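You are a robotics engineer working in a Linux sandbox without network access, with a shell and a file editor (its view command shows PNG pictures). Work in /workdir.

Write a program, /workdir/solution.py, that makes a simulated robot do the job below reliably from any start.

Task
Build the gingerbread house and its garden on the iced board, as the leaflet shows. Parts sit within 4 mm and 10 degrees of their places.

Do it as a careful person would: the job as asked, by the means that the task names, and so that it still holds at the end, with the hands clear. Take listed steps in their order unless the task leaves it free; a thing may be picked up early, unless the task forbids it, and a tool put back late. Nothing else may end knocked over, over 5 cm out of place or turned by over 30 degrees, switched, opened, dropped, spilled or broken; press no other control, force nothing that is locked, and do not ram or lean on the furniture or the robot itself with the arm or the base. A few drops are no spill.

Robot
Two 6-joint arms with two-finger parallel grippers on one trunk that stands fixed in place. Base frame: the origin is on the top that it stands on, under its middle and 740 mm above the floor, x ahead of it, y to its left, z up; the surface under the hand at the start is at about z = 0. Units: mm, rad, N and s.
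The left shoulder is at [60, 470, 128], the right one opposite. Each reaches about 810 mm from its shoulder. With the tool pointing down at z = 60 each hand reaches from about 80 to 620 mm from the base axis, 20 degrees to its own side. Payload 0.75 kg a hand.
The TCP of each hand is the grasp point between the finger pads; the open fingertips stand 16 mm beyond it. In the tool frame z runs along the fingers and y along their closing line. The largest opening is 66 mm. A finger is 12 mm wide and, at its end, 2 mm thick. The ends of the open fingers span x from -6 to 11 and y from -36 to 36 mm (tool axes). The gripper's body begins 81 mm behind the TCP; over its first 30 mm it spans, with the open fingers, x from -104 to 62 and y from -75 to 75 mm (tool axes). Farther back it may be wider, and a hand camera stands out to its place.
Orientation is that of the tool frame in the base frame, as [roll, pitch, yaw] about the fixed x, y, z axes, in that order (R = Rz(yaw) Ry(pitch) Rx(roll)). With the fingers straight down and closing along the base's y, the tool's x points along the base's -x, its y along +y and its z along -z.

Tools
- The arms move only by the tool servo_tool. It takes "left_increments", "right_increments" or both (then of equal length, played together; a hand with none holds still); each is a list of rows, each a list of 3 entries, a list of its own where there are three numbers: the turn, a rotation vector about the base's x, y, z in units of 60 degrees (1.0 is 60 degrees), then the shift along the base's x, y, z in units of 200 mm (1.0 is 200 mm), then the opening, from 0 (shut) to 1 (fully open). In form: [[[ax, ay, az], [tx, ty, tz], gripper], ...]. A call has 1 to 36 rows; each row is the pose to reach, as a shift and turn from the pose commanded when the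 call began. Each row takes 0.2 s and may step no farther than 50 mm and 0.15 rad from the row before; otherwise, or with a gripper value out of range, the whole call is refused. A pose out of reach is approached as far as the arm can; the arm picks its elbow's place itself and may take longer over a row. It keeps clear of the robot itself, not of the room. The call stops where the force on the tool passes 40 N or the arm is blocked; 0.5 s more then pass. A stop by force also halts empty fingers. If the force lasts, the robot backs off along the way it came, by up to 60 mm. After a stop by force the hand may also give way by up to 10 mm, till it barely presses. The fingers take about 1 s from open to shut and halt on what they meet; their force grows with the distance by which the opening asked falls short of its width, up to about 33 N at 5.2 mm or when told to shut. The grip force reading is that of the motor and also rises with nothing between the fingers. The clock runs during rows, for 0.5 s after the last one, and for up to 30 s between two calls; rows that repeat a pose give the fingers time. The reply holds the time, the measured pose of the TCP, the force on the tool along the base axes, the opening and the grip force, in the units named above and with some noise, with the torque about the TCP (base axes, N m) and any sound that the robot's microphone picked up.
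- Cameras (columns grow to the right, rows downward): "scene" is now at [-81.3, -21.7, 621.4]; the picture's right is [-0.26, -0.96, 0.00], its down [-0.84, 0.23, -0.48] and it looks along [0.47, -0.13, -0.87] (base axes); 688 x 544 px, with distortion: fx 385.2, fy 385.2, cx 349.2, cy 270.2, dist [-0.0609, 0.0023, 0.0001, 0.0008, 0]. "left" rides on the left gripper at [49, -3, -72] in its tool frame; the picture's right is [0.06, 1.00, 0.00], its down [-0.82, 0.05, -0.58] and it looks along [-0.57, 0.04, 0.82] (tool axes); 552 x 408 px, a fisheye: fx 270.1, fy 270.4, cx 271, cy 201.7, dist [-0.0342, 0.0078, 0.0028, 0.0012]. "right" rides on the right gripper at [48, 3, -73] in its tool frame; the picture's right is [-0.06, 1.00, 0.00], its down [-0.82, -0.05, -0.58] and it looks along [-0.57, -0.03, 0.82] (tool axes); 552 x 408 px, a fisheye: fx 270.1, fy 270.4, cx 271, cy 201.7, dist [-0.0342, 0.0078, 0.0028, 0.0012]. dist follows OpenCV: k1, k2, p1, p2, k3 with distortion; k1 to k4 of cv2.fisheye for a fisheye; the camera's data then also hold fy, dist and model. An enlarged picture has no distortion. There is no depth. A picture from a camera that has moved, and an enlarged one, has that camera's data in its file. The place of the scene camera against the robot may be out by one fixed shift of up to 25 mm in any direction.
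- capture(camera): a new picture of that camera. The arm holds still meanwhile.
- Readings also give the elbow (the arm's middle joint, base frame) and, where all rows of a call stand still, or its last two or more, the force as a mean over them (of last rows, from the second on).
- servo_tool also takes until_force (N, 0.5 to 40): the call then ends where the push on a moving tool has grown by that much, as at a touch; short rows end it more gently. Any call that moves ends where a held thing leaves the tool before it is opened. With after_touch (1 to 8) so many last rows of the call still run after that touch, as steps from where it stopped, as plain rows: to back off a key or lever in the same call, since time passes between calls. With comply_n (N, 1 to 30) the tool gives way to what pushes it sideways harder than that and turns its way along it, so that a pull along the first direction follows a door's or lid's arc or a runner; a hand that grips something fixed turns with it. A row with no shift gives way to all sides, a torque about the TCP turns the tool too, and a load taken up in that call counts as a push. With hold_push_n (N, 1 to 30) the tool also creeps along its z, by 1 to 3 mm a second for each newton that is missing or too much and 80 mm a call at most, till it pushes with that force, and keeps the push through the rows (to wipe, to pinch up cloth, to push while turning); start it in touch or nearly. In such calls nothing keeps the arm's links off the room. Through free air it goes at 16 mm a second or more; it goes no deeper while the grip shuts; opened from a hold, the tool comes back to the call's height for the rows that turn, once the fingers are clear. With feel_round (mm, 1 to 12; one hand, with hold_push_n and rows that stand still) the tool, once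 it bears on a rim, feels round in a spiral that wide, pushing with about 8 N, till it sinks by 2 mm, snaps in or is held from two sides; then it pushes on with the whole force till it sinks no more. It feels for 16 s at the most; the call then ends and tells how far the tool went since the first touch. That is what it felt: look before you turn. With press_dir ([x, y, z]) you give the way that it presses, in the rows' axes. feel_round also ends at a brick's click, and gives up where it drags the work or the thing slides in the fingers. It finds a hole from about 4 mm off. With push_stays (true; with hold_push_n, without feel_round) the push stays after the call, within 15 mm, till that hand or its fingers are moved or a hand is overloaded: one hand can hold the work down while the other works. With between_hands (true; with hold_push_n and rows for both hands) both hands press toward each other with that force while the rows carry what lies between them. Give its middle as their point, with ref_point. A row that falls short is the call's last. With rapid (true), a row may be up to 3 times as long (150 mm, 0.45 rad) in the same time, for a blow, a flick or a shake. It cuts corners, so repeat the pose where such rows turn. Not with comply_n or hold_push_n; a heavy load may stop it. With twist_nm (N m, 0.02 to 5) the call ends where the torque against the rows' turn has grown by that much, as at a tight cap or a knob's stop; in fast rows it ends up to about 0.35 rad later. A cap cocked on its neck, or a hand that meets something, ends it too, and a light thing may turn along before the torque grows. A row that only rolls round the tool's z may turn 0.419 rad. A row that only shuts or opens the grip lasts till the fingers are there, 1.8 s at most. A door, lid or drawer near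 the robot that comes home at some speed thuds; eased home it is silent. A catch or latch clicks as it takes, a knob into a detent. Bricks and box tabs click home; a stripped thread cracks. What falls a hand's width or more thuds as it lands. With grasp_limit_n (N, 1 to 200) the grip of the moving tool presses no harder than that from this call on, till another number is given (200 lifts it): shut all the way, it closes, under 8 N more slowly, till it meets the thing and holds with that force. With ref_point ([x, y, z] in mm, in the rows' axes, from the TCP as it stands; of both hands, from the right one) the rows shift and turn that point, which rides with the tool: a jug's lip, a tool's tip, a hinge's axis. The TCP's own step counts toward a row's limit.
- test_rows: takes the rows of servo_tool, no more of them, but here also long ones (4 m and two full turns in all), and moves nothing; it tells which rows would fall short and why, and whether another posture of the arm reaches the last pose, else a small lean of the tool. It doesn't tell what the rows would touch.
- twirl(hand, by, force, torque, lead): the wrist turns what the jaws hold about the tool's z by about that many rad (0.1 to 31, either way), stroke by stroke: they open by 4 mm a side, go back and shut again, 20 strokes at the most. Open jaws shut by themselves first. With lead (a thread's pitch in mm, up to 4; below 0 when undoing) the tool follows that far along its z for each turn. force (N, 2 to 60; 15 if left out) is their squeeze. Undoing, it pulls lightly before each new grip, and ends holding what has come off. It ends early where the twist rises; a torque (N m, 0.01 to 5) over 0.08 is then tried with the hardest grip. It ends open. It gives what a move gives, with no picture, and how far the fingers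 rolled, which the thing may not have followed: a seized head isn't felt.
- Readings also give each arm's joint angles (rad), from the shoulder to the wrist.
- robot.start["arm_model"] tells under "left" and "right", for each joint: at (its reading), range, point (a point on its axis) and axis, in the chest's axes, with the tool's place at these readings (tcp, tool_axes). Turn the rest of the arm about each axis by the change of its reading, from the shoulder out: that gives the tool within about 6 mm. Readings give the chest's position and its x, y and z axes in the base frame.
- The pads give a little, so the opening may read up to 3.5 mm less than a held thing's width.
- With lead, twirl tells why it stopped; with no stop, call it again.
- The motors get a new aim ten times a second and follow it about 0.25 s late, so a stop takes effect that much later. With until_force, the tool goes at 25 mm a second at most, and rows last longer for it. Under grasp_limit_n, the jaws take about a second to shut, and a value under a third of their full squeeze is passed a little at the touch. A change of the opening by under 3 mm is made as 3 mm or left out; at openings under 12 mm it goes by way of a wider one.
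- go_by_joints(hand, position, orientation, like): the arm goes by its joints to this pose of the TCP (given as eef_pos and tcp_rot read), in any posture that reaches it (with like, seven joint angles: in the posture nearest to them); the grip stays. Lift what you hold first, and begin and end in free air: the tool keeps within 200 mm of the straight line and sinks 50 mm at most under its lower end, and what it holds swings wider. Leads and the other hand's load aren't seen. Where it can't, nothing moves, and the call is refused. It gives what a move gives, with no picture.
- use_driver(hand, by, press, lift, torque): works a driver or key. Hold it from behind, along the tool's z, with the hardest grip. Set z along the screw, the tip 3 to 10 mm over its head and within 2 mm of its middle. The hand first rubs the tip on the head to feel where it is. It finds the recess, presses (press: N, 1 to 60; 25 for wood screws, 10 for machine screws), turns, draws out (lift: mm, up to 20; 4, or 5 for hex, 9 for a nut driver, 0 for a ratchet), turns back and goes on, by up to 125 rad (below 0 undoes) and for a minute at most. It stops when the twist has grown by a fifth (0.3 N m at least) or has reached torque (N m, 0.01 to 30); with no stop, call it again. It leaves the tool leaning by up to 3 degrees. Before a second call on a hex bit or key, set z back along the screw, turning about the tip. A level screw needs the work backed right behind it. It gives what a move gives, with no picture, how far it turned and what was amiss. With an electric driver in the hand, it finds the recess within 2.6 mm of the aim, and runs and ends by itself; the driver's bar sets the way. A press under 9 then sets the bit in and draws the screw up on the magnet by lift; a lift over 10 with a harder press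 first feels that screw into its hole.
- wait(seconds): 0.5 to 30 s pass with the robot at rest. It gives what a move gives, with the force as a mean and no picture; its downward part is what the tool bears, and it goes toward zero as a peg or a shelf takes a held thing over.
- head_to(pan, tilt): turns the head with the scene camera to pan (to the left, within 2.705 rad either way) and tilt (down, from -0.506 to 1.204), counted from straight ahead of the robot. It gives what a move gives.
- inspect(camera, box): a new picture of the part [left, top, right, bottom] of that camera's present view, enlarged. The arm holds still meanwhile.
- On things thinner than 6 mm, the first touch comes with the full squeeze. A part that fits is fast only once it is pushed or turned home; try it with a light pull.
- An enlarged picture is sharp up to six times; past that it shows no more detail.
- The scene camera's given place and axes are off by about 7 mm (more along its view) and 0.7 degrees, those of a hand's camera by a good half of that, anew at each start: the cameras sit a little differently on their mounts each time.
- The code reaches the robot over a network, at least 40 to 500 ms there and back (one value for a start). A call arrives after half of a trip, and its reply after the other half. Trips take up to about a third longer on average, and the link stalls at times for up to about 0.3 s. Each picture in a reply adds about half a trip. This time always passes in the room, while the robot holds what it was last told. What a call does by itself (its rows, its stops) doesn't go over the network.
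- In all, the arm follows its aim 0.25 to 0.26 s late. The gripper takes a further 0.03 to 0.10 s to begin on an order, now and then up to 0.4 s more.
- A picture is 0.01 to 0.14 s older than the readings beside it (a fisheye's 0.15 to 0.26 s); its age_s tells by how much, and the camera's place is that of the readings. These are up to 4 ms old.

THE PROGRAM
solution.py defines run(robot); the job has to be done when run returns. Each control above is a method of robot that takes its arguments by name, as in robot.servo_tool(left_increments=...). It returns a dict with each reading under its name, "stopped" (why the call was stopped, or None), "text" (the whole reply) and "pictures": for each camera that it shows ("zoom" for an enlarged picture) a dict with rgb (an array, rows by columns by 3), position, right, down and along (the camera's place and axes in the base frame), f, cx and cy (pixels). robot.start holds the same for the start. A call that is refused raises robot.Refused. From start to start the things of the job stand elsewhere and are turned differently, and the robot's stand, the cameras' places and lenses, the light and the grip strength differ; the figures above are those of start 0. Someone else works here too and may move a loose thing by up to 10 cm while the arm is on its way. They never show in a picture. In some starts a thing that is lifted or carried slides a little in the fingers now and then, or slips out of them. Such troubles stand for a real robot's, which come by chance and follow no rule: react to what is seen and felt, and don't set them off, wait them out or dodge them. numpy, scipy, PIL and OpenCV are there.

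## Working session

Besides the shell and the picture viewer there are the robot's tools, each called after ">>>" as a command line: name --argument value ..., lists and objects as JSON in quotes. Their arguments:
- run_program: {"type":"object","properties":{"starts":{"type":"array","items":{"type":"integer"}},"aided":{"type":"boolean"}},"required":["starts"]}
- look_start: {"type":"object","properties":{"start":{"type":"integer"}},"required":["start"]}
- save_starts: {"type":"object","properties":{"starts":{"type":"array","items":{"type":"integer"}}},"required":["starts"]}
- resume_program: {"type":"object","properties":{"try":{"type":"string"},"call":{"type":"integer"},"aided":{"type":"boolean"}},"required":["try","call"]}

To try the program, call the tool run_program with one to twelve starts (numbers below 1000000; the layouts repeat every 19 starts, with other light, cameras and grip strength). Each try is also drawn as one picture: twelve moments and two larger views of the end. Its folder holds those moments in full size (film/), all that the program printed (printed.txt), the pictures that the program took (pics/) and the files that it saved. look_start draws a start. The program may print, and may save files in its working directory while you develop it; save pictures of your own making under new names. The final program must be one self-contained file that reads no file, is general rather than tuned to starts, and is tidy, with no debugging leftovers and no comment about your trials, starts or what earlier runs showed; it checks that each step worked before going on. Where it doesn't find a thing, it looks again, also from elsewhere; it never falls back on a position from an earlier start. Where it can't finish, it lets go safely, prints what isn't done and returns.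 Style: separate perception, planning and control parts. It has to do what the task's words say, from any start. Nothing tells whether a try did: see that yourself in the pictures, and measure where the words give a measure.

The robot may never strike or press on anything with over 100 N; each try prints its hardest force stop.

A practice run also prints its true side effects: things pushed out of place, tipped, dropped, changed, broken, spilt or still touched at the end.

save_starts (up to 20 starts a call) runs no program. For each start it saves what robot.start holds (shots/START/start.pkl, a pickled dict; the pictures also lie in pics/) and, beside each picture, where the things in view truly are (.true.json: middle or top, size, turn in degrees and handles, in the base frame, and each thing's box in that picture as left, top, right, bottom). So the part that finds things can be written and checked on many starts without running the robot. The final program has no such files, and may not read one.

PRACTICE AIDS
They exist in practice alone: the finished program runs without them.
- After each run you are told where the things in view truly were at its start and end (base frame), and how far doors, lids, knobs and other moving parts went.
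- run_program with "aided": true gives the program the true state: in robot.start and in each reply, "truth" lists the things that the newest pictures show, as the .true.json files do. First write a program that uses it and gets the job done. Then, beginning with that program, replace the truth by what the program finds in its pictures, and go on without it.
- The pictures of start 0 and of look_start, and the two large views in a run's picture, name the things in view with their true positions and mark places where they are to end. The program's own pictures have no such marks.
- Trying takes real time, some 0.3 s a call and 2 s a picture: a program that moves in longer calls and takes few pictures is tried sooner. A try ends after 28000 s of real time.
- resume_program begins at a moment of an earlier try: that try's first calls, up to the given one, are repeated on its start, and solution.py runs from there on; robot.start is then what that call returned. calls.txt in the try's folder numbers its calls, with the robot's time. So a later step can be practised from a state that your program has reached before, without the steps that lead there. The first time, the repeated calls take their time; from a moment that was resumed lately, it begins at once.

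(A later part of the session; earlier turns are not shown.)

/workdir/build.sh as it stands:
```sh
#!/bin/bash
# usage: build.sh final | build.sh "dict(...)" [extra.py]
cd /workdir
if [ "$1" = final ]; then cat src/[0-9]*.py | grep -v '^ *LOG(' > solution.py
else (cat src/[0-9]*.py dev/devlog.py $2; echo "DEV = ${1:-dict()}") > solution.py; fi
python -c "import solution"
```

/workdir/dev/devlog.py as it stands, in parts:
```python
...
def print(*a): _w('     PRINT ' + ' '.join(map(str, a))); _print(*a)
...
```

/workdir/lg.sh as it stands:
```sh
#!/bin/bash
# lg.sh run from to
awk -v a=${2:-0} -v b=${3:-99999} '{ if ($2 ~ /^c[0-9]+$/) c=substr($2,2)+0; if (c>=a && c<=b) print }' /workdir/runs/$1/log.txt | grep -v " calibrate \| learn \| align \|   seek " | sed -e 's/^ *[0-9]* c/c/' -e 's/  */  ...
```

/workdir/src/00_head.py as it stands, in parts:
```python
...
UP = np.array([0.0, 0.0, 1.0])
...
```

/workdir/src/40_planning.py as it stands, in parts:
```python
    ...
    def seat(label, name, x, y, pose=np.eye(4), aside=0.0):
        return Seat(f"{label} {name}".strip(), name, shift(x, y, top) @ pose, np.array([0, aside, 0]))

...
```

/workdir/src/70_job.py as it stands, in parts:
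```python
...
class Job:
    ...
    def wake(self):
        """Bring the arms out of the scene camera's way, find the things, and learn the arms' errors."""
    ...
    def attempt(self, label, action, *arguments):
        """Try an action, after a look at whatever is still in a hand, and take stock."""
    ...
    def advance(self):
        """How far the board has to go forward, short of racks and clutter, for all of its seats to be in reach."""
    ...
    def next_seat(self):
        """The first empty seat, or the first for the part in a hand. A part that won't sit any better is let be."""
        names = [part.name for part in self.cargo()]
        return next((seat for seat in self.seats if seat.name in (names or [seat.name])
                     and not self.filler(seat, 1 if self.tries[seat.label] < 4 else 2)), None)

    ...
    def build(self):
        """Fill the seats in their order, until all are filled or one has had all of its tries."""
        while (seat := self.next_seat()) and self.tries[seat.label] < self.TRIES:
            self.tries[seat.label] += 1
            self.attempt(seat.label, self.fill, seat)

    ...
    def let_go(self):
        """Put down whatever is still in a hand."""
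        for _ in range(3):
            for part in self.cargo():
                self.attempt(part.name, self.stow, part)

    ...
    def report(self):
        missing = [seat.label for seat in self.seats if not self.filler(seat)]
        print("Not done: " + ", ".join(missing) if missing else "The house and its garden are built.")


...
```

```bash
cd /workdir; ./lg.sh 020_start37 0 999 170 | sed 's/corr \[[^]]*\]//' | grep -v " board \|agreement" | head -60; grep "seek" runs/020_start37/log.txt | grep ",.*," | cut -c6- | tr '\n' ';'
```

```text
c170 confirm wall True [0.3 -0. 0. 0. 0. 0.2] #2 58/63
c171 confirm window gable True [0.4 0.7 0. -17.6 -0. -0.1] #3 512/531
c171 step window gable
c171 plan window gable right seat 1.68 [-11.9 -0. 79.9 -3. -0. 1.1] 35
c172 confirm window gable True [0.1 -0. 0.1 0. -0. -0.] #4 512/530
c175 locate window gable True [1. -0.2 0.4 -0.1 -1.1 -0.6]  #5 61/61 ERR [-0.9 1. -1.4] tilt 17/18
c176 settle right [-0.5 -0.5 -0.6 0.1 0.1 0.1]
c177 gripped window gable 6.00 6.80 [-0.8 0.8 -0.3 0.1 0.1 -0.1]
c182 locate window gable True [-1.4 0.6 0.5 0.2 1. 0.]  #7 91/93 | 412/422 27/28 62/63 ERR [-1. 0.5 -1.] tilt 1/1
c186 locate window gable True [0.1 0.2 0. 0.1 -0. -0.1]  #9 98/101 | 341/348 28/30 54/55 ERR [-1.2 -0.2 -0.3] tilt 0/1
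c187 settle right [-0. -1. -0.3 0. -0.1 0.3]
c188 lowered window gable [0.7 0.8 -1.3 0.1 -0.2 -0.1]
c189 lowered window gable [0.7 1.1 -0.7 0.2 -0.2 -0.1]
c194 locate window gable True [0.9 1.4 0.2 0.7 -0.2 -0.2]  #11 104/113 | 426/433 41/43 45/45 ERR [-0.8 0.4 -0.9] tilt 1/0
c194 placed window gable [0.9 1.4 0.2 0.7 -0.2 -0.2]
c197 confirm wall True [-0.2 -0.1 -0. -0. -0. -0.1] #12 64/68
c198 confirm window gable True [0. -0. -0. -0.1 0.1 0.1] #13 482/494
c198 step right wall
c198 plan wall left seat 1.17 [-32.7 -0. 53. 3. 0. 1.1] 30
c199 confirm wall True [0.2 0.2 0. -0.3 -0.1 -0.2] #14 147/162
c202 locate wall True [0.2 -0.9 0. 0.2 -0. -0.]  #15 116/140 ERR [0. -2.5 -1.1] tilt 0/0
c203 settle left [1. 0. -0. -0.1 0.3 0.4]
c204 gripped wall 6.00 6.80 [-0.3 0.1 1. -0.2 0.1 0.2]
c210 locate wall True [-0.1 -0.1 0.2 0. 0.2 -0.]  #17 100/104 | 0/0 0/0 0/0 ERR [-0.6 0.8 -1.1] tilt 0/0
c214 locate wall True [0.1 -0.2 -0.1 -0.2 0. -0.1]  #19 67/75 | 0/0 0/0 0/0 ERR [0.4 0.7 0.] tilt 0/0
c214 settle left [1.1 -0.2 -0.8 -0.4 -0. -0.1]
c215 lowered wall [1. 0.1 -0.4 -0.2 0.1 0.1]
c216 lowered wall [-0.1 -0.3 0.1 -0.1 -0.1 0.1]
c221 locate wall True [0.3 -0.3 0. 0.2 0.1 0.2]  #21 118/120 | 0/0 0/0 0/0 ERR [0.1 0.3 -1.2] tilt 0/0
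c221 placed wall [0.3 -0.3 0. 0.2 0.1 0.2]
c224 confirm wall True [-0.1 -0.1 -0. -0. -0. 0.] #22 68/71
c225 confirm wall True [0.5 -0.1 0.1 -0.1 0. 0.2] #23 120/136
c226 confirm window gable True [-0. -0.1 0. -0. 0.1 0.1] #24 458/469
c226 step door gable
c226 plan door gable left seat 0.12 [-7.3 -0. 93.2 3.1 0. 0.5] 40
c227 confirm door gable True [0.1 0.6 -0. 0.3 0. -0.1] #25 359/367
c230 locate door gable True [0.5 -1.3 0. -0.5 0. -0.1]  #26 125/127 ERR [0. -2.7 -0.9] tilt 0/0
c231 settle left [0. -0.7 1. 0.2 0.2 -0.]
c232 gripped door gable 6.00 6.80 [-0.7 0.1 1.6 -0.1 0.2 0.]
c237 locate door gable True [-0.2 0.4 -0.2 0.3 -0.2 -0.]  #28 109/110 | 340/348 0/0 45/47 ERR [0.3 0.6 -1.8] tilt 0/0
c241 locate door gable True [0.1 0. -0.2 0. -0.1 -0.]  #30 110/113 | 326/337 0/0 26/28 ERR [-0.1 0.3 -1.1] tilt 0/1
c242 settle left [-0.4 -1. -1.1 -0.1 0. -0.1]
c243 lowered door gable [-0.5 0.2 -0.6 0. 0.1 -0.2]
c244 lowered door gable [-1.2 0.9 -0.7 0. 0.2 0.1]
c249 locate door gable True [-0.5 0.8 0. 0.4 0. -0.]  #32 162/164 | 343/354 6/6 44/45 ERR [-0.6 0. -0.9] tilt 0/0
c249 placed door gable [-0.5 0.8 0. 0.4 0. -0.]
c252 confirm wall True [0.1 0.1 0. -0. 0. -0.1] #33 28/28
c253 confirm wall True [-0. 0.5 -0. 0.2 -0. -0.1] #34 58/67
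c254 confirm door gable True [-0. 0.2 0. 0.2 -0. 0.] #35 348/358
c255 confirm window gable True [-0.2 0. 0. -0. 0.1 0.] #36 448/458
c255 step left roof
c255 plan roof left seat 0.13 [-2.5 0. 25.9 0. 2.7 0.] 30
c256 confirm roof True [0. 0.1 0. -0. 0. 0.] #37 867/892
c259 locate roof True [-0.7 0.8 0. -0. 0. -0.]  #38 528/575 ERR [-2.9 3.3 -0.] tilt 0/0
c262 settle left [-0. -1.2 -0.9 0.3 0. -0.]
c263 gripped roof 16.60 18 [-1.1 0.3 -1. -0. -0. -0.]
c268 locate roof True [1.4 0.2 -1.1 0.8 -0.7 0.6]  #40 594/670 | 642/671 4/5 0/36 ERR [2.6 -2.2 -1.4] tilt 40/40
c272 locate roof True [-0.1 0. 0.1 0.1 0.1 0.2]  #42 586/662 | 562/607 2/2 5/42 ERR [1.2 -1.1 -0.9] tilt 40/40
c274 settle left [-0.7 -1. 0.7 0. 0. -0.2]
c275 lowered roof [1.4 -0.8 -0.5 0.1 -0.2 -0.1]
c170     seek [53, 36, -93, -59];c171     seek [-273, -321, -336, 453];c172     seek [494, 452, -309, -250];c197     seek [60, 44, -85, 49];c198     seek [470, 432, -283, -335];c199     seek [132, 113, 115, 6];c224     seek [65, 49, -84, 39];c225     seek [104, 82, 81, 46];c226     seek [447, 410, -292, -343];c227     seek [351, 320, -206, -211];c252     seek [28, 12, -47, -72];c253     seek [49, 33, 34, 30];c254     seek [338, 302, -245, -208];c255     seek [438, 400, -311, -357];c284     seek [7, -5, -5, -6];c285     seek [239, 210, -226, 205];c286     seek [215, 191, -167, 17];
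```

```bash
cd /workdir; cat > dev/drops.py <<'EOF'
def _drops(R):
    job = Job(R); job.wake()
    for _ in range(6):
        if (d := job.advance()): job.attempt("board", job.make_way, d)
    if int(abs(R.start['left_eef_pos'][0] * 10)) % 2: job.seats = [job.seats[i] for i in (7, 10, 9, 11, 17, 8, 18)]
    else: job.seats = job.seats[:7]
    job.TRIES = 4
    while (seat := job.next_seat()):
        job.build()
        if (seat := job.next_seat()):
            print('GIVE UP', seat.label); job.let_go(); job.seats = [s for s in job.seats if s is not seat]
    job.report()
EOF
./build.sh "dict(run=_drops,drop=lambda n:0.75,steps=15)" dev/drops.py
```

```text
(no output)
```

>>> run_program --starts '[38,39,41,42,43,44,45,46]' --aided true

```text
start 38: the program crashed; ended at 8 s after 9 calls; force stops 0; side effects: none; picture: runs/021_start38/film.png
truly, at the start (base frame, mm): iced cake board middle [342.0, -131.0, 11.0], turned 87.0 degrees; window gable middle [492.0, 106.0, 62.0], turned -94.0 degrees; door gable middle [450.0, 109.0, 62.0], turned -94.0 degrees; gingerbread wall middle [366.0, 115.0, 40.0], turned -94.0 degrees; gingerbread wall middle [408.0, 112.0, 40.0], turned -94.0 degrees; gingerbread roof middle [263.0, 96.0, 10.0], turned -104.0 degrees; gingerbread roof middle [193.0, 260.0, 10.0], turned -89.0 degrees; gingerbread chimney middle [97.0, 31.0, 20.0], turned 159.0 degrees; gingerbread tree middle [432.0, -332.0, 50.0], turned -95.0 degrees; gingerbread tree middle [474.0, -335.0, 50.0], turned -95.0 degrees; gingerbread man middle [390.0, -328.0, 44.0], turned -95.0 degrees; sugar snowman middle [138.0, -251.0, 24.0], turned -139.0 degrees; gingerbread fence middle [307.0, -321.0, 29.0], turned -95.0 degrees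; gingerbread fence middle [349.0, -325.0, 29.0], turned -95.0 degrees; red gumdrop middle [212.0, -531.0, 9.0], turned -11.0 degrees; red gumdrop middle [179.0, -83.0, 9.0], turned -99.0 degrees
truly, at the end (base frame, mm): iced cake board middle [342.0, -131.0, 11.0], turned 87.0 degrees; window gable middle [492.0, 106.0, 62.0], turned -94.0 degrees; door gable middle [450.0, 109.0, 62.0], turned -94.0 degrees; gingerbread wall middle [366.0, 115.0, 40.0], turned -94.0 degrees; gingerbread wall middle [408.0, 112.0, 40.0], turned -94.0 degrees; gingerbread roof middle [263.0, 96.0, 10.0], turned -104.0 degrees; gingerbread roof middle [193.0, 260.0, 10.0], turned -89.0 degrees; gingerbread chimney middle [97.0, 31.0, 20.0], turned 159.0 degrees; gingerbread tree middle [432.0, -332.0, 50.0], turned -95.0 degrees; gingerbread tree middle [474.0, -335.0, 50.0], turned -95.0 degrees; gingerbread man middle [390.0, -328.0, 44.0], turned -95.0 degrees; sugar snowman middle [138.0, -251.0, 24.0], turned -139.0 degrees; gingerbread fence middle [307.0, -321.0, 29.0], turned -95.0 degrees; gingerbread fence middle [349.0, -325.0, 29.0], turned -95.0 degrees; red gumdrop middle [212.0, -531.0, 9.0], turned -11.0 degrees; red gumdrop middle [179.0, -83.0, 9.0], turned -99.0 degrees
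real 14 s, robot calls 13 s, cpu 1 s
Traceback (most recent call last):
  File "solution.py", line 2355, in run
    else: DEV.get('run', _run)(R)
          ~~~~~~~~~~~~~~~~~~~~^^^
  File "solution.py", line 2360, in _drops
    job = Job(R); job.wake()
                  ~~~~~~~~^^
  File "solution.py", line 1800, in wake
    self.scene.search(self.head, [self.scene.board])
    ~~~~~~~~~~~~~~~~~^^^^^^^^^^^^^^^^^^^^^^^^^^^^^^^
  File "solution.py", line 1156, in search
    if lost and self.examine(eye, lost[0], place, fallen):
                ~~~~~~~~~~~~^^^^^^^^^^^^^^^^^^^^^^^^^^^^^
  File "solution.py", line 1132, in examine
    view = eye.view(box(*(middle + np.multiply(SIDES, reach) for middle in place), (0, top), WHITE)[0])
                    ~~~^^^^^^^^^^^^^^^^^^^^^^^^^^^^^^^^^^^^^^^^^^^^^^^^^^^^^^^^^^^^^^^^^^^^^^^^^^^^
TypeError: box() takes 4 positional arguments but 5 were given

start 39: the program crashed; ended at 14 s after 9 calls; force stops 0; side effects: none; picture: runs/021_start39/film.png
truly, at the start (base frame, mm): iced cake board middle [398.0, -47.0, 11.0], turned -90.0 degrees; window gable middle [483.0, 204.0, 62.0], turned -78.0 degrees; door gable middle [442.0, 195.0, 62.0], turned -78.0 degrees; gingerbread wall middle [360.0, 177.0, 40.0], turned -78.0 degrees; gingerbread wall middle [401.0, 186.0, 40.0], turned -78.0 degrees; gingerbread roof middle [191.0, -132.0, 10.0], turned 154.0 degrees; gingerbread roof middle [181.0, 314.0, 10.0], turned -61.0 degrees; gingerbread chimney middle [121.0, 200.0, 20.0], turned -14.0 degrees; gingerbread tree middle [433.0, -241.0, 50.0], turned -88.0 degrees; gingerbread tree middle [475.0, -240.0, 50.0], turned -88.0 degrees; gingerbread man middle [391.0, -243.0, 44.0], turned -88.0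 degrees; sugar snowman middle [266.0, -324.0, 24.0], turned -36.0 degrees; gingerbread fence middle [307.0, -245.0, 29.0], turned -88.0 degrees; gingerbread fence middle [349.0, -244.0, 29.0], turned -88.0 degrees; red gumdrop middle [138.0, -349.0, 9.0], turned -56.0 degrees; red gumdrop middle [214.0, 50.0, 9.0], turned 180.0 degrees
truly, at the end (base frame, mm): iced cake board middle [398.0, -47.0, 11.0], turned -90.0 degrees; window gable middle [483.0, 204.0, 62.0], turned -78.0 degrees; door gable middle [442.0, 195.0, 62.0], turned -78.0 degrees; gingerbread wall middle [360.0, 177.0, 40.0], turned -78.0 degrees; gingerbread wall middle [401.0, 186.0, 40.0], turned -78.0 degrees; gingerbread roof middle [191.0, -132.0, 10.0], turned 154.0 degrees; gingerbread roof middle [181.0, 314.0, 10.0], turned -61.0 degrees; gingerbread chimney middle [121.0, 200.0, 20.0], turned -14.0 degrees; gingerbread tree middle [433.0, -241.0, 50.0], turned -88.0 degrees; gingerbread tree middle [475.0, -240.0, 50.0], turned -88.0 degrees; gingerbread man middle [391.0, -243.0, 44.0], turned -88.0 degrees; sugar snowman middle [266.0, -324.0, 24.0], turned -36.0 degrees; gingerbread fence middle [307.0, -245.0, 29.0], turned -88.0 degrees; gingerbread fence middle [349.0, -244.0, 29.0], turned -88.0 degrees; red gumdrop middle [138.0, -349.0, 9.0], turned -56.0 degrees; red gumdrop middle [214.0, 50.0, 9.0], turned 180.0 degrees
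real 19 s, robot calls 18 s, cpu 1 s
Traceback (most recent call last):
  File "solution.py", line 2355, in run
    else: DEV.get('run', _run)(R)
          ~~~~~~~~~~~~~~~~~~~~^^^
  File "solution.py", line 2360, in _drops
    job = Job(R); job.wake()
                  ~~~~~~~~^^
  File "solution.py", line 1800, in wake
    self.scene.search(self.head, [self.scene.board])
    ~~~~~~~~~~~~~~~~~^^^^^^^^^^^^^^^^^^^^^^^^^^^^^^^
  File "solution.py", line 1156, in search
    if lost and self.examine(eye, lost[0], place, fallen):
                ~~~~~~~~~~~~^^^^^^^^^^^^^^^^^^^^^^^^^^^^^
  File "solution.py", line 1132, in examine
    view = eye.view(box(*(middle + np.multiply(SIDES, reach) for middle in place), (0, top), WHITE)[0])
                    ~~~^^^^^^^^^^^^^^^^^^^^^^^^^^^^^^^^^^^^^^^^^^^^^^^^^^^^^^^^^^^^^^^^^^^^^^^^^^^^
TypeError: box() takes 4 positional arguments but 5 were given

start 41: the program crashed; ended at 11 s after 9 calls; force stops 0; side effects: none; picture: runs/021_start41/film.png
truly, at the start (base frame, mm): iced cake board middle [391.0, -45.0, 11.0], turned -89.0 degrees; window gable middle [491.0, 224.0, 62.0], turned -97.0 degrees; door gable middle [449.0, 230.0, 62.0], turned -97.0 degrees; gingerbread wall middle [366.0, 240.0, 40.0], turned -97.0 degrees; gingerbread wall middle [407.0, 235.0, 40.0], turned -97.0 degrees; gingerbread roof middle [376.0, 380.0, 10.0], turned 107.0 degrees; gingerbread roof middle [199.0, 347.0, 10.0], turned 160.0 degrees; gingerbread chimney middle [591.0, 287.0, 20.0], turned -115.0 degrees; gingerbread tree middle [462.0, -269.0, 50.0], turned -89.0 degrees; gingerbread tree middle [504.0, -268.0, 50.0], turned -89.0 degrees; gingerbread man middle [420.0, -270.0, 44.0], turned -89.0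 degrees; sugar snowman middle [219.0, -222.0, 24.0], turned -90.0 degrees; gingerbread fence middle [336.0, -271.0, 29.0], turned -89.0 degrees; gingerbread fence middle [378.0, -271.0, 29.0], turned -89.0 degrees; red gumdrop middle [153.0, -86.0, 9.0], turned 67.0 degrees; red gumdrop middle [200.0, -392.0, 9.0], turned 78.0 degrees
truly, at the end (base frame, mm): iced cake board middle [391.0, -45.0, 11.0], turned -89.0 degrees; window gable middle [491.0, 224.0, 62.0], turned -97.0 degrees; door gable middle [449.0, 230.0, 62.0], turned -97.0 degrees; gingerbread wall middle [366.0, 240.0, 40.0], turned -97.0 degrees; gingerbread wall middle [407.0, 235.0, 40.0], turned -97.0 degrees; gingerbread roof middle [376.0, 380.0, 10.0], turned 107.0 degrees; gingerbread roof middle [199.0, 347.0, 10.0], turned 160.0 degrees; gingerbread chimney middle [591.0, 287.0, 20.0], turned -115.0 degrees; gingerbread tree middle [462.0, -269.0, 50.0], turned -89.0 degrees; gingerbread tree middle [504.0, -268.0, 50.0], turned -89.0 degrees; gingerbread man middle [420.0, -270.0, 44.0], turned -89.0 degrees; sugar snowman middle [219.0, -222.0, 24.0], turned -90.0 degrees; gingerbread fence middle [336.0, -271.0, 29.0], turned -89.0 degrees; gingerbread fence middle [378.0, -271.0, 29.0], turned -89.0 degrees; red gumdrop middle [153.0, -86.0, 9.0], turned 67.0 degrees; red gumdrop middle [200.0, -392.0, 9.0], turned 78.0 degrees
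real 16 s, robot calls 15 s, cpu 1 s
Traceback (most recent call last):
  File "solution.py", line 2355, in run
    else: DEV.get('run', _run)(R)
          ~~~~~~~~~~~~~~~~~~~~^^^
  File "solution.py", line 2360, in _drops
    job = Job(R); job.wake()
                  ~~~~~~~~^^
  File "solution.py", line 1800, in wake
    self.scene.search(self.head, [self.scene.board])
    ~~~~~~~~~~~~~~~~~^^^^^^^^^^^^^^^^^^^^^^^^^^^^^^^
  File "solution.py", line 1156, in search
    if lost and self.examine(eye, lost[0], place, fallen):
                ~~~~~~~~~~~~^^^^^^^^^^^^^^^^^^^^^^^^^^^^^
  File "solution.py", line 1132, in examine
    view = eye.view(box(*(middle + np.multiply(SIDES, reach) for middle in place), (0, top), WHITE)[0])
                    ~~~^^^^^^^^^^^^^^^^^^^^^^^^^^^^^^^^^^^^^^^^^^^^^^^^^^^^^^^^^^^^^^^^^^^^^^^^^^^^
TypeError: box() takes 4 positional arguments but 5 were given

start 42: the program crashed; ended at 13 s after 9 calls; force stops 0; side effects: none; picture: runs/021_start42/film.png
truly, at the start (base frame, mm): iced cake board middle [358.0, -37.0, 11.0], turned -89.0 degrees; window gable middle [490.0, 249.0, 62.0], turned -76.0 degrees; door gable middle [449.0, 239.0, 62.0], turned -76.0 degrees; gingerbread wall middle [367.0, 218.0, 40.0], turned -76.0 degrees; gingerbread wall middle [408.0, 229.0, 40.0], turned -76.0 degrees; gingerbread roof middle [128.0, 112.0, 10.0], turned -178.0 degrees; gingerbread roof middle [136.0, 300.0, 10.0], turned 150.0 degrees; gingerbread chimney middle [295.0, 199.0, 20.0], turned -1.0 degrees; gingerbread tree middle [460.0, -235.0, 50.0], turned -90.0 degrees; gingerbread tree middle [502.0, -235.0, 50.0], turned -90.0 degrees; gingerbread man middle [418.0, -235.0, 44.0], turned -90.0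 degrees; sugar snowman middle [152.0, -325.0, 24.0], turned 146.0 degrees; gingerbread fence middle [334.0, -235.0, 29.0], turned -90.0 degrees; gingerbread fence middle [376.0, -235.0, 29.0], turned -90.0 degrees; red gumdrop middle [389.0, -391.0, 9.0], turned -17.0 degrees; red gumdrop middle [426.0, -330.0, 9.0], turned 17.0 degrees
truly, at the end (base frame, mm): iced cake board middle [358.0, -37.0, 11.0], turned -89.0 degrees; window gable middle [490.0, 249.0, 62.0], turned -76.0 degrees; door gable middle [449.0, 239.0, 62.0], turned -76.0 degrees; gingerbread wall middle [367.0, 218.0, 40.0], turned -76.0 degrees; gingerbread wall middle [408.0, 229.0, 40.0], turned -76.0 degrees; gingerbread roof middle [128.0, 112.0, 10.0], turned -178.0 degrees; gingerbread roof middle [136.0, 300.0, 10.0], turned 150.0 degrees; gingerbread chimney middle [295.0, 199.0, 20.0], turned -1.0 degrees; gingerbread tree middle [460.0, -235.0, 50.0], turned -90.0 degrees; gingerbread tree middle [502.0, -235.0, 50.0], turned -90.0 degrees; gingerbread man middle [418.0, -235.0, 44.0], turned -90.0 degrees; sugar snowman middle [152.0, -325.0, 24.0], turned 146.0 degrees; gingerbread fence middle [334.0, -235.0, 29.0], turned -90.0 degrees; gingerbread fence middle [376.0, -235.0, 29.0], turned -90.0 degrees; red gumdrop middle [389.0, -391.0, 9.0], turned -17.0 degrees; red gumdrop middle [426.0, -330.0, 9.0], turned 17.0 degrees
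real 20 s, robot calls 19 s, cpu 1 s
Traceback (most recent call last):
  File "solution.py", line 2355, in run
    else: DEV.get('run', _run)(R)
          ~~~~~~~~~~~~~~~~~~~~^^^
  File "solution.py", line 2360, in _drops
    job = Job(R); job.wake()
                  ~~~~~~~~^^
  File "solution.py", line 1800, in wake
    self.scene.search(self.head, [self.scene.board])
    ~~~~~~~~~~~~~~~~~^^^^^^^^^^^^^^^^^^^^^^^^^^^^^^^
  File "solution.py", line 1156, in search
    if lost and self.examine(eye, lost[0], place, fallen):
                ~~~~~~~~~~~~^^^^^^^^^^^^^^^^^^^^^^^^^^^^^
  File "solution.py", line 1132, in examine
    view = eye.view(box(*(middle + np.multiply(SIDES, reach) for middle in place), (0, top), WHITE)[0])
                    ~~~^^^^^^^^^^^^^^^^^^^^^^^^^^^^^^^^^^^^^^^^^^^^^^^^^^^^^^^^^^^^^^^^^^^^^^^^^^^^
TypeError: box() takes 4 positional arguments but 5 were given

start 43: the program crashed; ended at 12 s after 9 calls; force stops 0; side effects: none; picture: runs/021_start43/film.png
truly, at the start (base frame, mm): iced cake board middle [391.0, -83.0, 11.0], turned -87.0 degrees; window gable middle [488.0, 159.0, 62.0], turned -82.0 degrees; door gable middle [446.0, 153.0, 62.0], turned -82.0 degrees; gingerbread wall middle [363.0, 141.0, 40.0], turned -82.0 degrees; gingerbread wall middle [404.0, 147.0, 40.0], turned -82.0 degrees; gingerbread roof middle [150.0, 84.0, 10.0], turned -174.0 degrees; gingerbread roof middle [380.0, 318.0, 10.0], turned 14.0 degrees; gingerbread chimney middle [275.0, 141.0, 20.0], turned 140.0 degrees; gingerbread tree middle [432.0, -287.0, 50.0], turned -92.0 degrees; gingerbread tree middle [474.0, -288.0, 50.0], turned -92.0 degrees; gingerbread man middle [390.0, -285.0, 44.0], turned -92.0 degrees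; sugar snowman middle [308.0, -381.0, 24.0], turned -6.0 degrees; gingerbread fence middle [306.0, -282.0, 29.0], turned -92.0 degrees; gingerbread fence middle [348.0, -283.0, 29.0], turned -92.0 degrees; red gumdrop middle [199.0, -24.0, 9.0], turned 21.0 degrees; red gumdrop middle [226.0, -74.0, 9.0], turned -62.0 degrees
truly, at the end (base frame, mm): iced cake board middle [391.0, -83.0, 11.0], turned -87.0 degrees; window gable middle [488.0, 159.0, 62.0], turned -82.0 degrees; door gable middle [446.0, 153.0, 62.0], turned -82.0 degrees; gingerbread wall middle [363.0, 141.0, 40.0], turned -82.0 degrees; gingerbread wall middle [404.0, 147.0, 40.0], turned -82.0 degrees; gingerbread roof middle [150.0, 84.0, 10.0], turned -174.0 degrees; gingerbread roof middle [380.0, 318.0, 10.0], turned 14.0 degrees; gingerbread chimney middle [275.0, 141.0, 20.0], turned 140.0 degrees; gingerbread tree middle [432.0, -287.0, 50.0], turned -92.0 degrees; gingerbread tree middle [474.0, -288.0, 50.0], turned -92.0 degrees; gingerbread man middle [390.0, -285.0, 44.0], turned -92.0 degrees; sugar snowman middle [308.0, -381.0, 24.0], turned -6.0 degrees; gingerbread fence middle [306.0, -282.0, 29.0], turned -92.0 degrees; gingerbread fence middle [348.0, -283.0, 29.0], turned -92.0 degrees; red gumdrop middle [199.0, -24.0, 9.0], turned 21.0 degrees; red gumdrop middle [226.0, -74.0, 9.0], turned -62.0 degrees
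real 20 s, robot calls 19 s, cpu 1 s
Traceback (most recent call last):
  File "solution.py", line 2355, in run
    else: DEV.get('run', _run)(R)
          ~~~~~~~~~~~~~~~~~~~~^^^
  File "solution.py", line 2360, in _drops
    job = Job(R); job.wake()
                  ~~~~~~~~^^
  File "solution.py", line 1800, in wake
    self.scene.search(self.head, [self.scene.board])
    ~~~~~~~~~~~~~~~~~^^^^^^^^^^^^^^^^^^^^^^^^^^^^^^^
  File "solution.py", line 1156, in search
    if lost and self.examine(eye, lost[0], place, fallen):
                ~~~~~~~~~~~~^^^^^^^^^^^^^^^^^^^^^^^^^^^^^
  File "solution.py", line 1132, in examine
    view = eye.view(box(*(middle + np.multiply(SIDES, reach) for middle in place), (0, top), WHITE)[0])
                    ~~~^^^^^^^^^^^^^^^^^^^^^^^^^^^^^^^^^^^^^^^^^^^^^^^^^^^^^^^^^^^^^^^^^^^^^^^^^^^^
TypeError: box() takes 4 positional arguments but 5 were given

start 44: the program crashed; ended at 11 s after 9 calls; force stops 0; side effects: none; picture: runs/021_start44/film.png
truly, at the start (base frame, mm): iced cake board middle [376.0, -37.0, 11.0], turned -86.0 degrees; window gable middle [452.0, 223.0, 62.0], turned -101.0 degrees; door gable middle [411.0, 231.0, 62.0], turned -101.0 degrees; gingerbread wall middle [329.0, 246.0, 40.0], turned -101.0 degrees; gingerbread wall middle [370.0, 238.0, 40.0], turned -101.0 degrees; gingerbread roof middle [125.0, 68.0, 10.0], turned 96.0 degrees; gingerbread roof middle [222.0, 318.0, 10.0], turned -15.0 degrees; gingerbread chimney middle [478.0, 357.0, 20.0], turned 60.0 degrees; gingerbread tree middle [460.0, -235.0, 50.0], turned -90.0 degrees; gingerbread tree middle [502.0, -235.0, 50.0], turned -90.0 degrees; gingerbread man middle [418.0, -235.0, 44.0], turned -90.0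 degrees; sugar snowman middle [154.0, -144.0, 24.0], turned -167.0 degrees; gingerbread fence middle [334.0, -235.0, 29.0], turned -90.0 degrees; gingerbread fence middle [376.0, -235.0, 29.0], turned -90.0 degrees; red gumdrop middle [134.0, -317.0, 9.0], turned -133.0 degrees; red gumdrop middle [213.0, -107.0, 9.0], turned -100.0 degrees
truly, at the end (base frame, mm): iced cake board middle [376.0, -37.0, 11.0], turned -86.0 degrees; window gable middle [452.0, 223.0, 62.0], turned -101.0 degrees; door gable middle [411.0, 231.0, 62.0], turned -101.0 degrees; gingerbread wall middle [329.0, 246.0, 40.0], turned -101.0 degrees; gingerbread wall middle [370.0, 238.0, 40.0], turned -101.0 degrees; gingerbread roof middle [125.0, 68.0, 10.0], turned 96.0 degrees; gingerbread roof middle [222.0, 318.0, 10.0], turned -15.0 degrees; gingerbread chimney middle [478.0, 357.0, 20.0], turned 60.0 degrees; gingerbread tree middle [460.0, -235.0, 50.0], turned -90.0 degrees; gingerbread tree middle [502.0, -235.0, 50.0], turned -90.0 degrees; gingerbread man middle [418.0, -235.0, 44.0], turned -90.0 degrees; sugar snowman middle [154.0, -144.0, 24.0], turned -167.0 degrees; gingerbread fence middle [334.0, -235.0, 29.0], turned -90.0 degrees; gingerbread fence middle [376.0, -235.0, 29.0], turned -90.0 degrees; red gumdrop middle [134.0, -317.0, 9.0], turned -133.0 degrees; red gumdrop middle [213.0, -107.0, 9.0], turned -100.0 degrees
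real 17 s, robot calls 16 s, cpu 2 s
Traceback (most recent call last):
  File "solution.py", line 2355, in run
    else: DEV.get('run', _run)(R)
          ~~~~~~~~~~~~~~~~~~~~^^^
  File "solution.py", line 2360, in _drops
    job = Job(R); job.wake()
                  ~~~~~~~~^^
  File "solution.py", line 1800, in wake
    self.scene.search(self.head, [self.scene.board])
    ~~~~~~~~~~~~~~~~~^^^^^^^^^^^^^^^^^^^^^^^^^^^^^^^
  File "solution.py", line 1156, in search
    if lost and self.examine(eye, lost[0], place, fallen):
                ~~~~~~~~~~~~^^^^^^^^^^^^^^^^^^^^^^^^^^^^^
  File "solution.py", line 1132, in examine
    view = eye.view(box(*(middle + np.multiply(SIDES, reach) for middle in place), (0, top), WHITE)[0])
                    ~~~^^^^^^^^^^^^^^^^^^^^^^^^^^^^^^^^^^^^^^^^^^^^^^^^^^^^^^^^^^^^^^^^^^^^^^^^^^^^
TypeError: box() takes 4 positional arguments but 5 were given

start 45: the program crashed; ended at 11 s after 9 calls; force stops 0; side effects: none; picture: runs/021_start45/film.png
truly, at the start (base frame, mm): iced cake board middle [369.0, 20.0, 11.0], turned -93.0 degrees; window gable middle [414.0, 292.0, 62.0], turned -73.0 degrees; door gable middle [373.0, 280.0, 62.0], turned -73.0 degrees; gingerbread wall middle [293.0, 256.0, 40.0], turned -73.0 degrees; gingerbread wall middle [333.0, 268.0, 40.0], turned -73.0 degrees; gingerbread roof middle [130.0, 97.0, 10.0], turned -4.0 degrees; gingerbread roof middle [76.0, 247.0, 10.0], turned -31.0 degrees; gingerbread chimney middle [267.0, 457.0, 20.0], turned 19.0 degrees; gingerbread tree middle [406.0, -216.0, 50.0], turned -95.0 degrees; gingerbread tree middle [448.0, -220.0, 50.0], turned -95.0 degrees; gingerbread man middle [364.0, -213.0, 44.0], turned -95.0 degrees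; sugar snowman middle [114.0, -42.0, 24.0], turned -115.0 degrees; gingerbread fence middle [281.0, -206.0, 29.0], turned -95.0 degrees; gingerbread fence middle [323.0, -209.0, 29.0], turned -95.0 degrees; red gumdrop middle [217.0, -131.0, 9.0], turned 85.0 degrees; red gumdrop middle [331.0, -338.0, 9.0], turned -45.0 degrees
truly, at the end (base frame, mm): iced cake board middle [369.0, 20.0, 11.0], turned -93.0 degrees; window gable middle [414.0, 292.0, 62.0], turned -73.0 degrees; door gable middle [373.0, 280.0, 62.0], turned -73.0 degrees; gingerbread wall middle [293.0, 256.0, 40.0], turned -73.0 degrees; gingerbread wall middle [333.0, 268.0, 40.0], turned -73.0 degrees; gingerbread roof middle [130.0, 97.0, 10.0], turned -4.0 degrees; gingerbread roof middle [76.0, 247.0, 10.0], turned -31.0 degrees; gingerbread chimney middle [267.0, 457.0, 20.0], turned 19.0 degrees; gingerbread tree middle [406.0, -216.0, 50.0], turned -95.0 degrees; gingerbread tree middle [448.0, -220.0, 50.0], turned -95.0 degrees; gingerbread man middle [364.0, -213.0, 44.0], turned -95.0 degrees; sugar snowman middle [114.0, -42.0, 24.0], turned -115.0 degrees; gingerbread fence middle [281.0, -206.0, 29.0], turned -95.0 degrees; gingerbread fence middle [323.0, -209.0, 29.0], turned -95.0 degrees; red gumdrop middle [217.0, -131.0, 9.0], turned 85.0 degrees; red gumdrop middle [331.0, -338.0, 9.0], turned -45.0 degrees
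real 18 s, robot calls 17 s, cpu 2 s
Traceback (most recent call last):
  File "solution.py", line 2355, in run
    else: DEV.get('run', _run)(R)
          ~~~~~~~~~~~~~~~~~~~~^^^
  File "solution.py", line 2360, in _drops
    job = Job(R); job.wake()
                  ~~~~~~~~^^
  File "solution.py", line 1800, in wake
    self.scene.search(self.head, [self.scene.board])
    ~~~~~~~~~~~~~~~~~^^^^^^^^^^^^^^^^^^^^^^^^^^^^^^^
  File "solution.py", line 1156, in search
    if lost and self.examine(eye, lost[0], place, fallen):
                ~~~~~~~~~~~~^^^^^^^^^^^^^^^^^^^^^^^^^^^^^
  File "solution.py", line 1132, in examine
    view = eye.view(box(*(middle + np.multiply(SIDES, reach) for middle in place), (0, top), WHITE)[0])
                    ~~~^^^^^^^^^^^^^^^^^^^^^^^^^^^^^^^^^^^^^^^^^^^^^^^^^^^^^^^^^^^^^^^^^^^^^^^^^^^^
TypeError: box() takes 4 positional arguments but 5 were given

start 46: the program crashed; ended at 11 s after 9 calls; force stops 0; side effects: none; picture: runs/021_start46/film.png
truly, at the start (base frame, mm): iced cake board middle [368.0, -37.0, 11.0], turned -92.0 degrees; window gable middle [484.0, 223.0, 62.0], turned -82.0 degrees; door gable middle [442.0, 217.0, 62.0], turned -82.0 degrees; gingerbread wall middle [359.0, 206.0, 40.0], turned -82.0 degrees; gingerbread wall middle [401.0, 212.0, 40.0], turned -82.0 degrees; gingerbread roof middle [241.0, 166.0, 10.0], turned -79.0 degrees; gingerbread roof middle [199.0, 359.0, 10.0], turned 155.0 degrees; gingerbread chimney middle [391.0, 369.0, 20.0], turned 159.0 degrees; gingerbread tree middle [395.0, -242.0, 50.0], turned -90.0 degrees; gingerbread tree middle [437.0, -242.0, 50.0], turned -90.0 degrees; gingerbread man middle [353.0, -242.0, 44.0], turned -90.0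 degrees; sugar snowman middle [399.0, -379.0, 24.0], turned 116.0 degrees; gingerbread fence middle [269.0, -242.0, 29.0], turned -90.0 degrees; gingerbread fence middle [311.0, -242.0, 29.0], turned -90.0 degrees; red gumdrop middle [207.0, 59.0, 9.0], turned -149.0 degrees; red gumdrop middle [178.0, -113.0, 9.0], turned 76.0 degrees
truly, at the end (base frame, mm): iced cake board middle [368.0, -37.0, 11.0], turned -92.0 degrees; window gable middle [484.0, 223.0, 62.0], turned -82.0 degrees; door gable middle [442.0, 217.0, 62.0], turned -82.0 degrees; gingerbread wall middle [359.0, 206.0, 40.0], turned -82.0 degrees; gingerbread wall middle [401.0, 212.0, 40.0], turned -82.0 degrees; gingerbread roof middle [241.0, 166.0, 10.0], turned -79.0 degrees; gingerbread roof middle [199.0, 359.0, 10.0], turned 155.0 degrees; gingerbread chimney middle [391.0, 369.0, 20.0], turned 159.0 degrees; gingerbread tree middle [395.0, -242.0, 50.0], turned -90.0 degrees; gingerbread tree middle [437.0, -242.0, 50.0], turned -90.0 degrees; gingerbread man middle [353.0, -242.0, 44.0], turned -90.0 degrees; sugar snowman middle [399.0, -379.0, 24.0], turned 116.0 degrees; gingerbread fence middle [269.0, -242.0, 29.0], turned -90.0 degrees; gingerbread fence middle [311.0, -242.0, 29.0], turned -90.0 degrees; red gumdrop middle [207.0, 59.0, 9.0], turned -149.0 degrees; red gumdrop middle [178.0, -113.0, 9.0], turned 76.0 degrees
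real 17 s, robot calls 17 s, cpu 1 s
Traceback (most recent call last):
  File "solution.py", line 2355, in run
    else: DEV.get('run', _run)(R)
          ~~~~~~~~~~~~~~~~~~~~^^^
  File "solution.py", line 2360, in _drops
    job = Job(R); job.wake()
                  ~~~~~~~~^^
  File "solution.py", line 1800, in wake
    self.scene.search(self.head, [self.scene.board])
    ~~~~~~~~~~~~~~~~~^^^^^^^^^^^^^^^^^^^^^^^^^^^^^^^
  File "solution.py", line 1156, in search
    if lost and self.examine(eye, lost[0], place, fallen):
                ~~~~~~~~~~~~^^^^^^^^^^^^^^^^^^^^^^^^^^^^^
  File "solution.py", line 1132, in examine
    view = eye.view(box(*(middle + np.multiply(SIDES, reach) for middle in place), (0, top), WHITE)[0])
                    ~~~^^^^^^^^^^^^^^^^^^^^^^^^^^^^^^^^^^^^^^^^^^^^^^^^^^^^^^^^^^^^^^^^^^^^^^^^^^^^
TypeError: box() takes 4 positional arguments but 5 were given
```

```bash
cd /workdir; wc -l src/*.py; grep -n "for middle in place" -B25 -A25 src/35_search.py
```

```text
   134 src/00_head.py
   224 src/10_shapes.py
   139 src/20_kinematics.py
   331 src/30_vision.py
   346 src/35_search.py
   380 src/40_planning.py
    38 src/55_eye.py
   169 src/60_control.py
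   486 src/70_job.py
  2247 total
279-        for member in self.group(thing):
280-            member.lost, member.showing = True, None
281-
282-    def confirm(self, eye, thing):
283-        """Look closely at a known thing and correct its pose. It is lost if it should show there and doesn't."""
284-        targets, slotted = self.members(thing), thing.name in BISCUITS and thing.parent is not None
285-        view = eye.view(surroundings(np.concatenate([target.points for target in targets]), 15 + 15 * slotted))
286-        thing.doubt_rest(0.7 if thing.parent is self.board else 2.5)
287-        fit = Fit([thing], [(view, targets)], self.bodies)
288-        if slotted:
289-            fit.seek(thing.world @ shift(z=2) @ turn(z=np.pi / 2), (3, 9, 0, 0, 7, 0), (0, -19, 19))
290-        else:
291-            fit.seek(shift(*thing.centre), (9, 9, 0, 0, 0, 10))
292-        seen = verdict(fit, targets)
293-        LOG("confirm", thing.name, seen, fit.departure() / np.repeat([1, DEG], 3), fit=fit)
294-        if not seen:
295-            fit.undo()
296-        if seen is False and (thing.parent is not self.board or (agreement(view, thing, self.bodies) or 1) < 0.7):
297-            self.lose(thing)
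298-
299-    def examine(self, eye, thing, place, fallen):
300-        """Look closely at a place. If the lost thing is there, it is found."""
301-        group, bodies = self.group(thing), self.bodies
302-        thing.pose, reach = shift(*place), thing.shape.radius + 20
303-        top = max(member.points[:, 2].max() for member in group)
304:        view = eye.view(box(*(middle + np.multiply(SIDES, reach) for middle in place), (0, top), WHITE)[0])
305-        novelty, loose, fits = Novelty(view, bodies), fallen or not eye.settled, []
306-        matches = best_first(novelty.close_match(group, place, attitude) for attitude in attitudes(thing.name, fallen))
307-        for (score, place, pose), quarter in itertools.product(matches[:4], range(4 if thing is self.board else 1)):
308-            thing.pose = shift(*place) @ pose @ turn(z=quarter * np.pi / 2)
309-            thing.doubt_place((8, 8, 15 if loose else 0.2), 8 if loose else (0.1, 0.1, 8))
310-            fit = Fit([thing], [(view, group)], bodies + group).scan(shift(*thing.centre), (12, 12, 0, 0, 0, 6))
311-            fit.refine((24, 16) * fallen + (12, 8, 5, 3))
312-            met, sought = np.sum([fit.support(member) for member in group], axis=0)
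313-            fits.append((met / max(sought, 1), score, thing.pose, verdict(fit, group), fit))
314-        share, score, thing.pose, seen, fit = max(fits, key=lambda entry: entry[0] + entry[1])
315-        LOG("examine", thing.name, place.round(), round(score, 2), round(share, 2), fit=fit)
316-        if seen and share > 0.6 and score + share > 1.5:
317-            for member in group:
318-                member.lost = False
319-        return not thing.lost
320-
321-    def search(self, eye, things, fallen=False, view=None):
322-        """Look for those of the things that are lost in a camera's whole view. No biscuit stands by itself."""
323-        view = view or eye.view()
324-        for name in dict.fromkeys(thing.name for thing in things):
325-            lost = [thing for thing in things if thing.name == name and thing.lost]
326-            if lost and (fallen or name not in BISCUITS):
327-                for place in Novelty(view, self.bodies).candidates(self.group(lost[0]), fallen)[:len(lost) + 3]:
328-                    if lost and self.examine(eye, lost[0], place, fallen):
329-                        lost.pop(0)
```

```bash
cd /workdir; cat build.sh; cat dev/drops.py; cat lg.sh; ls runs | tail -5
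```

```text
#!/bin/bash
# usage: build.sh final | build.sh "dict(...)" [extra.py]
cd /workdir
if [ "$1" = final ]; then cat src/[0-9]*.py | grep -v '^ *LOG(' > solution.py
else (cat src/[0-9]*.py dev/devlog.py $2; echo "DEV = ${1:-dict()}") > solution.py; fi
python -c "import solution"
def _drops(R):
    job = Job(R); job.wake()
    for _ in range(6):
        if (d := job.advance()): job.attempt("board", job.make_way, d)
    if int(abs(R.start['left_eef_pos'][0] * 10)) % 2: job.seats = [job.seats[i] for i in (7, 10, 9, 11, 17, 8, 18)]
    else: job.seats = job.seats[:7]
    job.TRIES = 4
    while (seat := job.next_seat()):
        job.build()
        if (seat := job.next_seat()):
            print('GIVE UP', seat.label); job.let_go(); job.seats = [s for s in job.seats if s is not seat]
    job.report()
#!/bin/bash
# lg.sh run from to
awk -v a=${2:-0} -v b=${3:-99999} '{ if ($2 ~ /^c[0-9]+$/) c=substr($2,2)+0; if (c>=a && c<=b) print }' /workdir/runs/$1/log.txt | grep -v " calibrate \| learn \| align \|   seek " | sed -e 's/^ *[0-9]* c/c/' -e 's/  */ /g' -e 's/\[ /[/g' -e 's/ \]/]/g' | cut -c1-${4:-200}
021_start42
021_start43
021_start44
021_start45
021_start46
```

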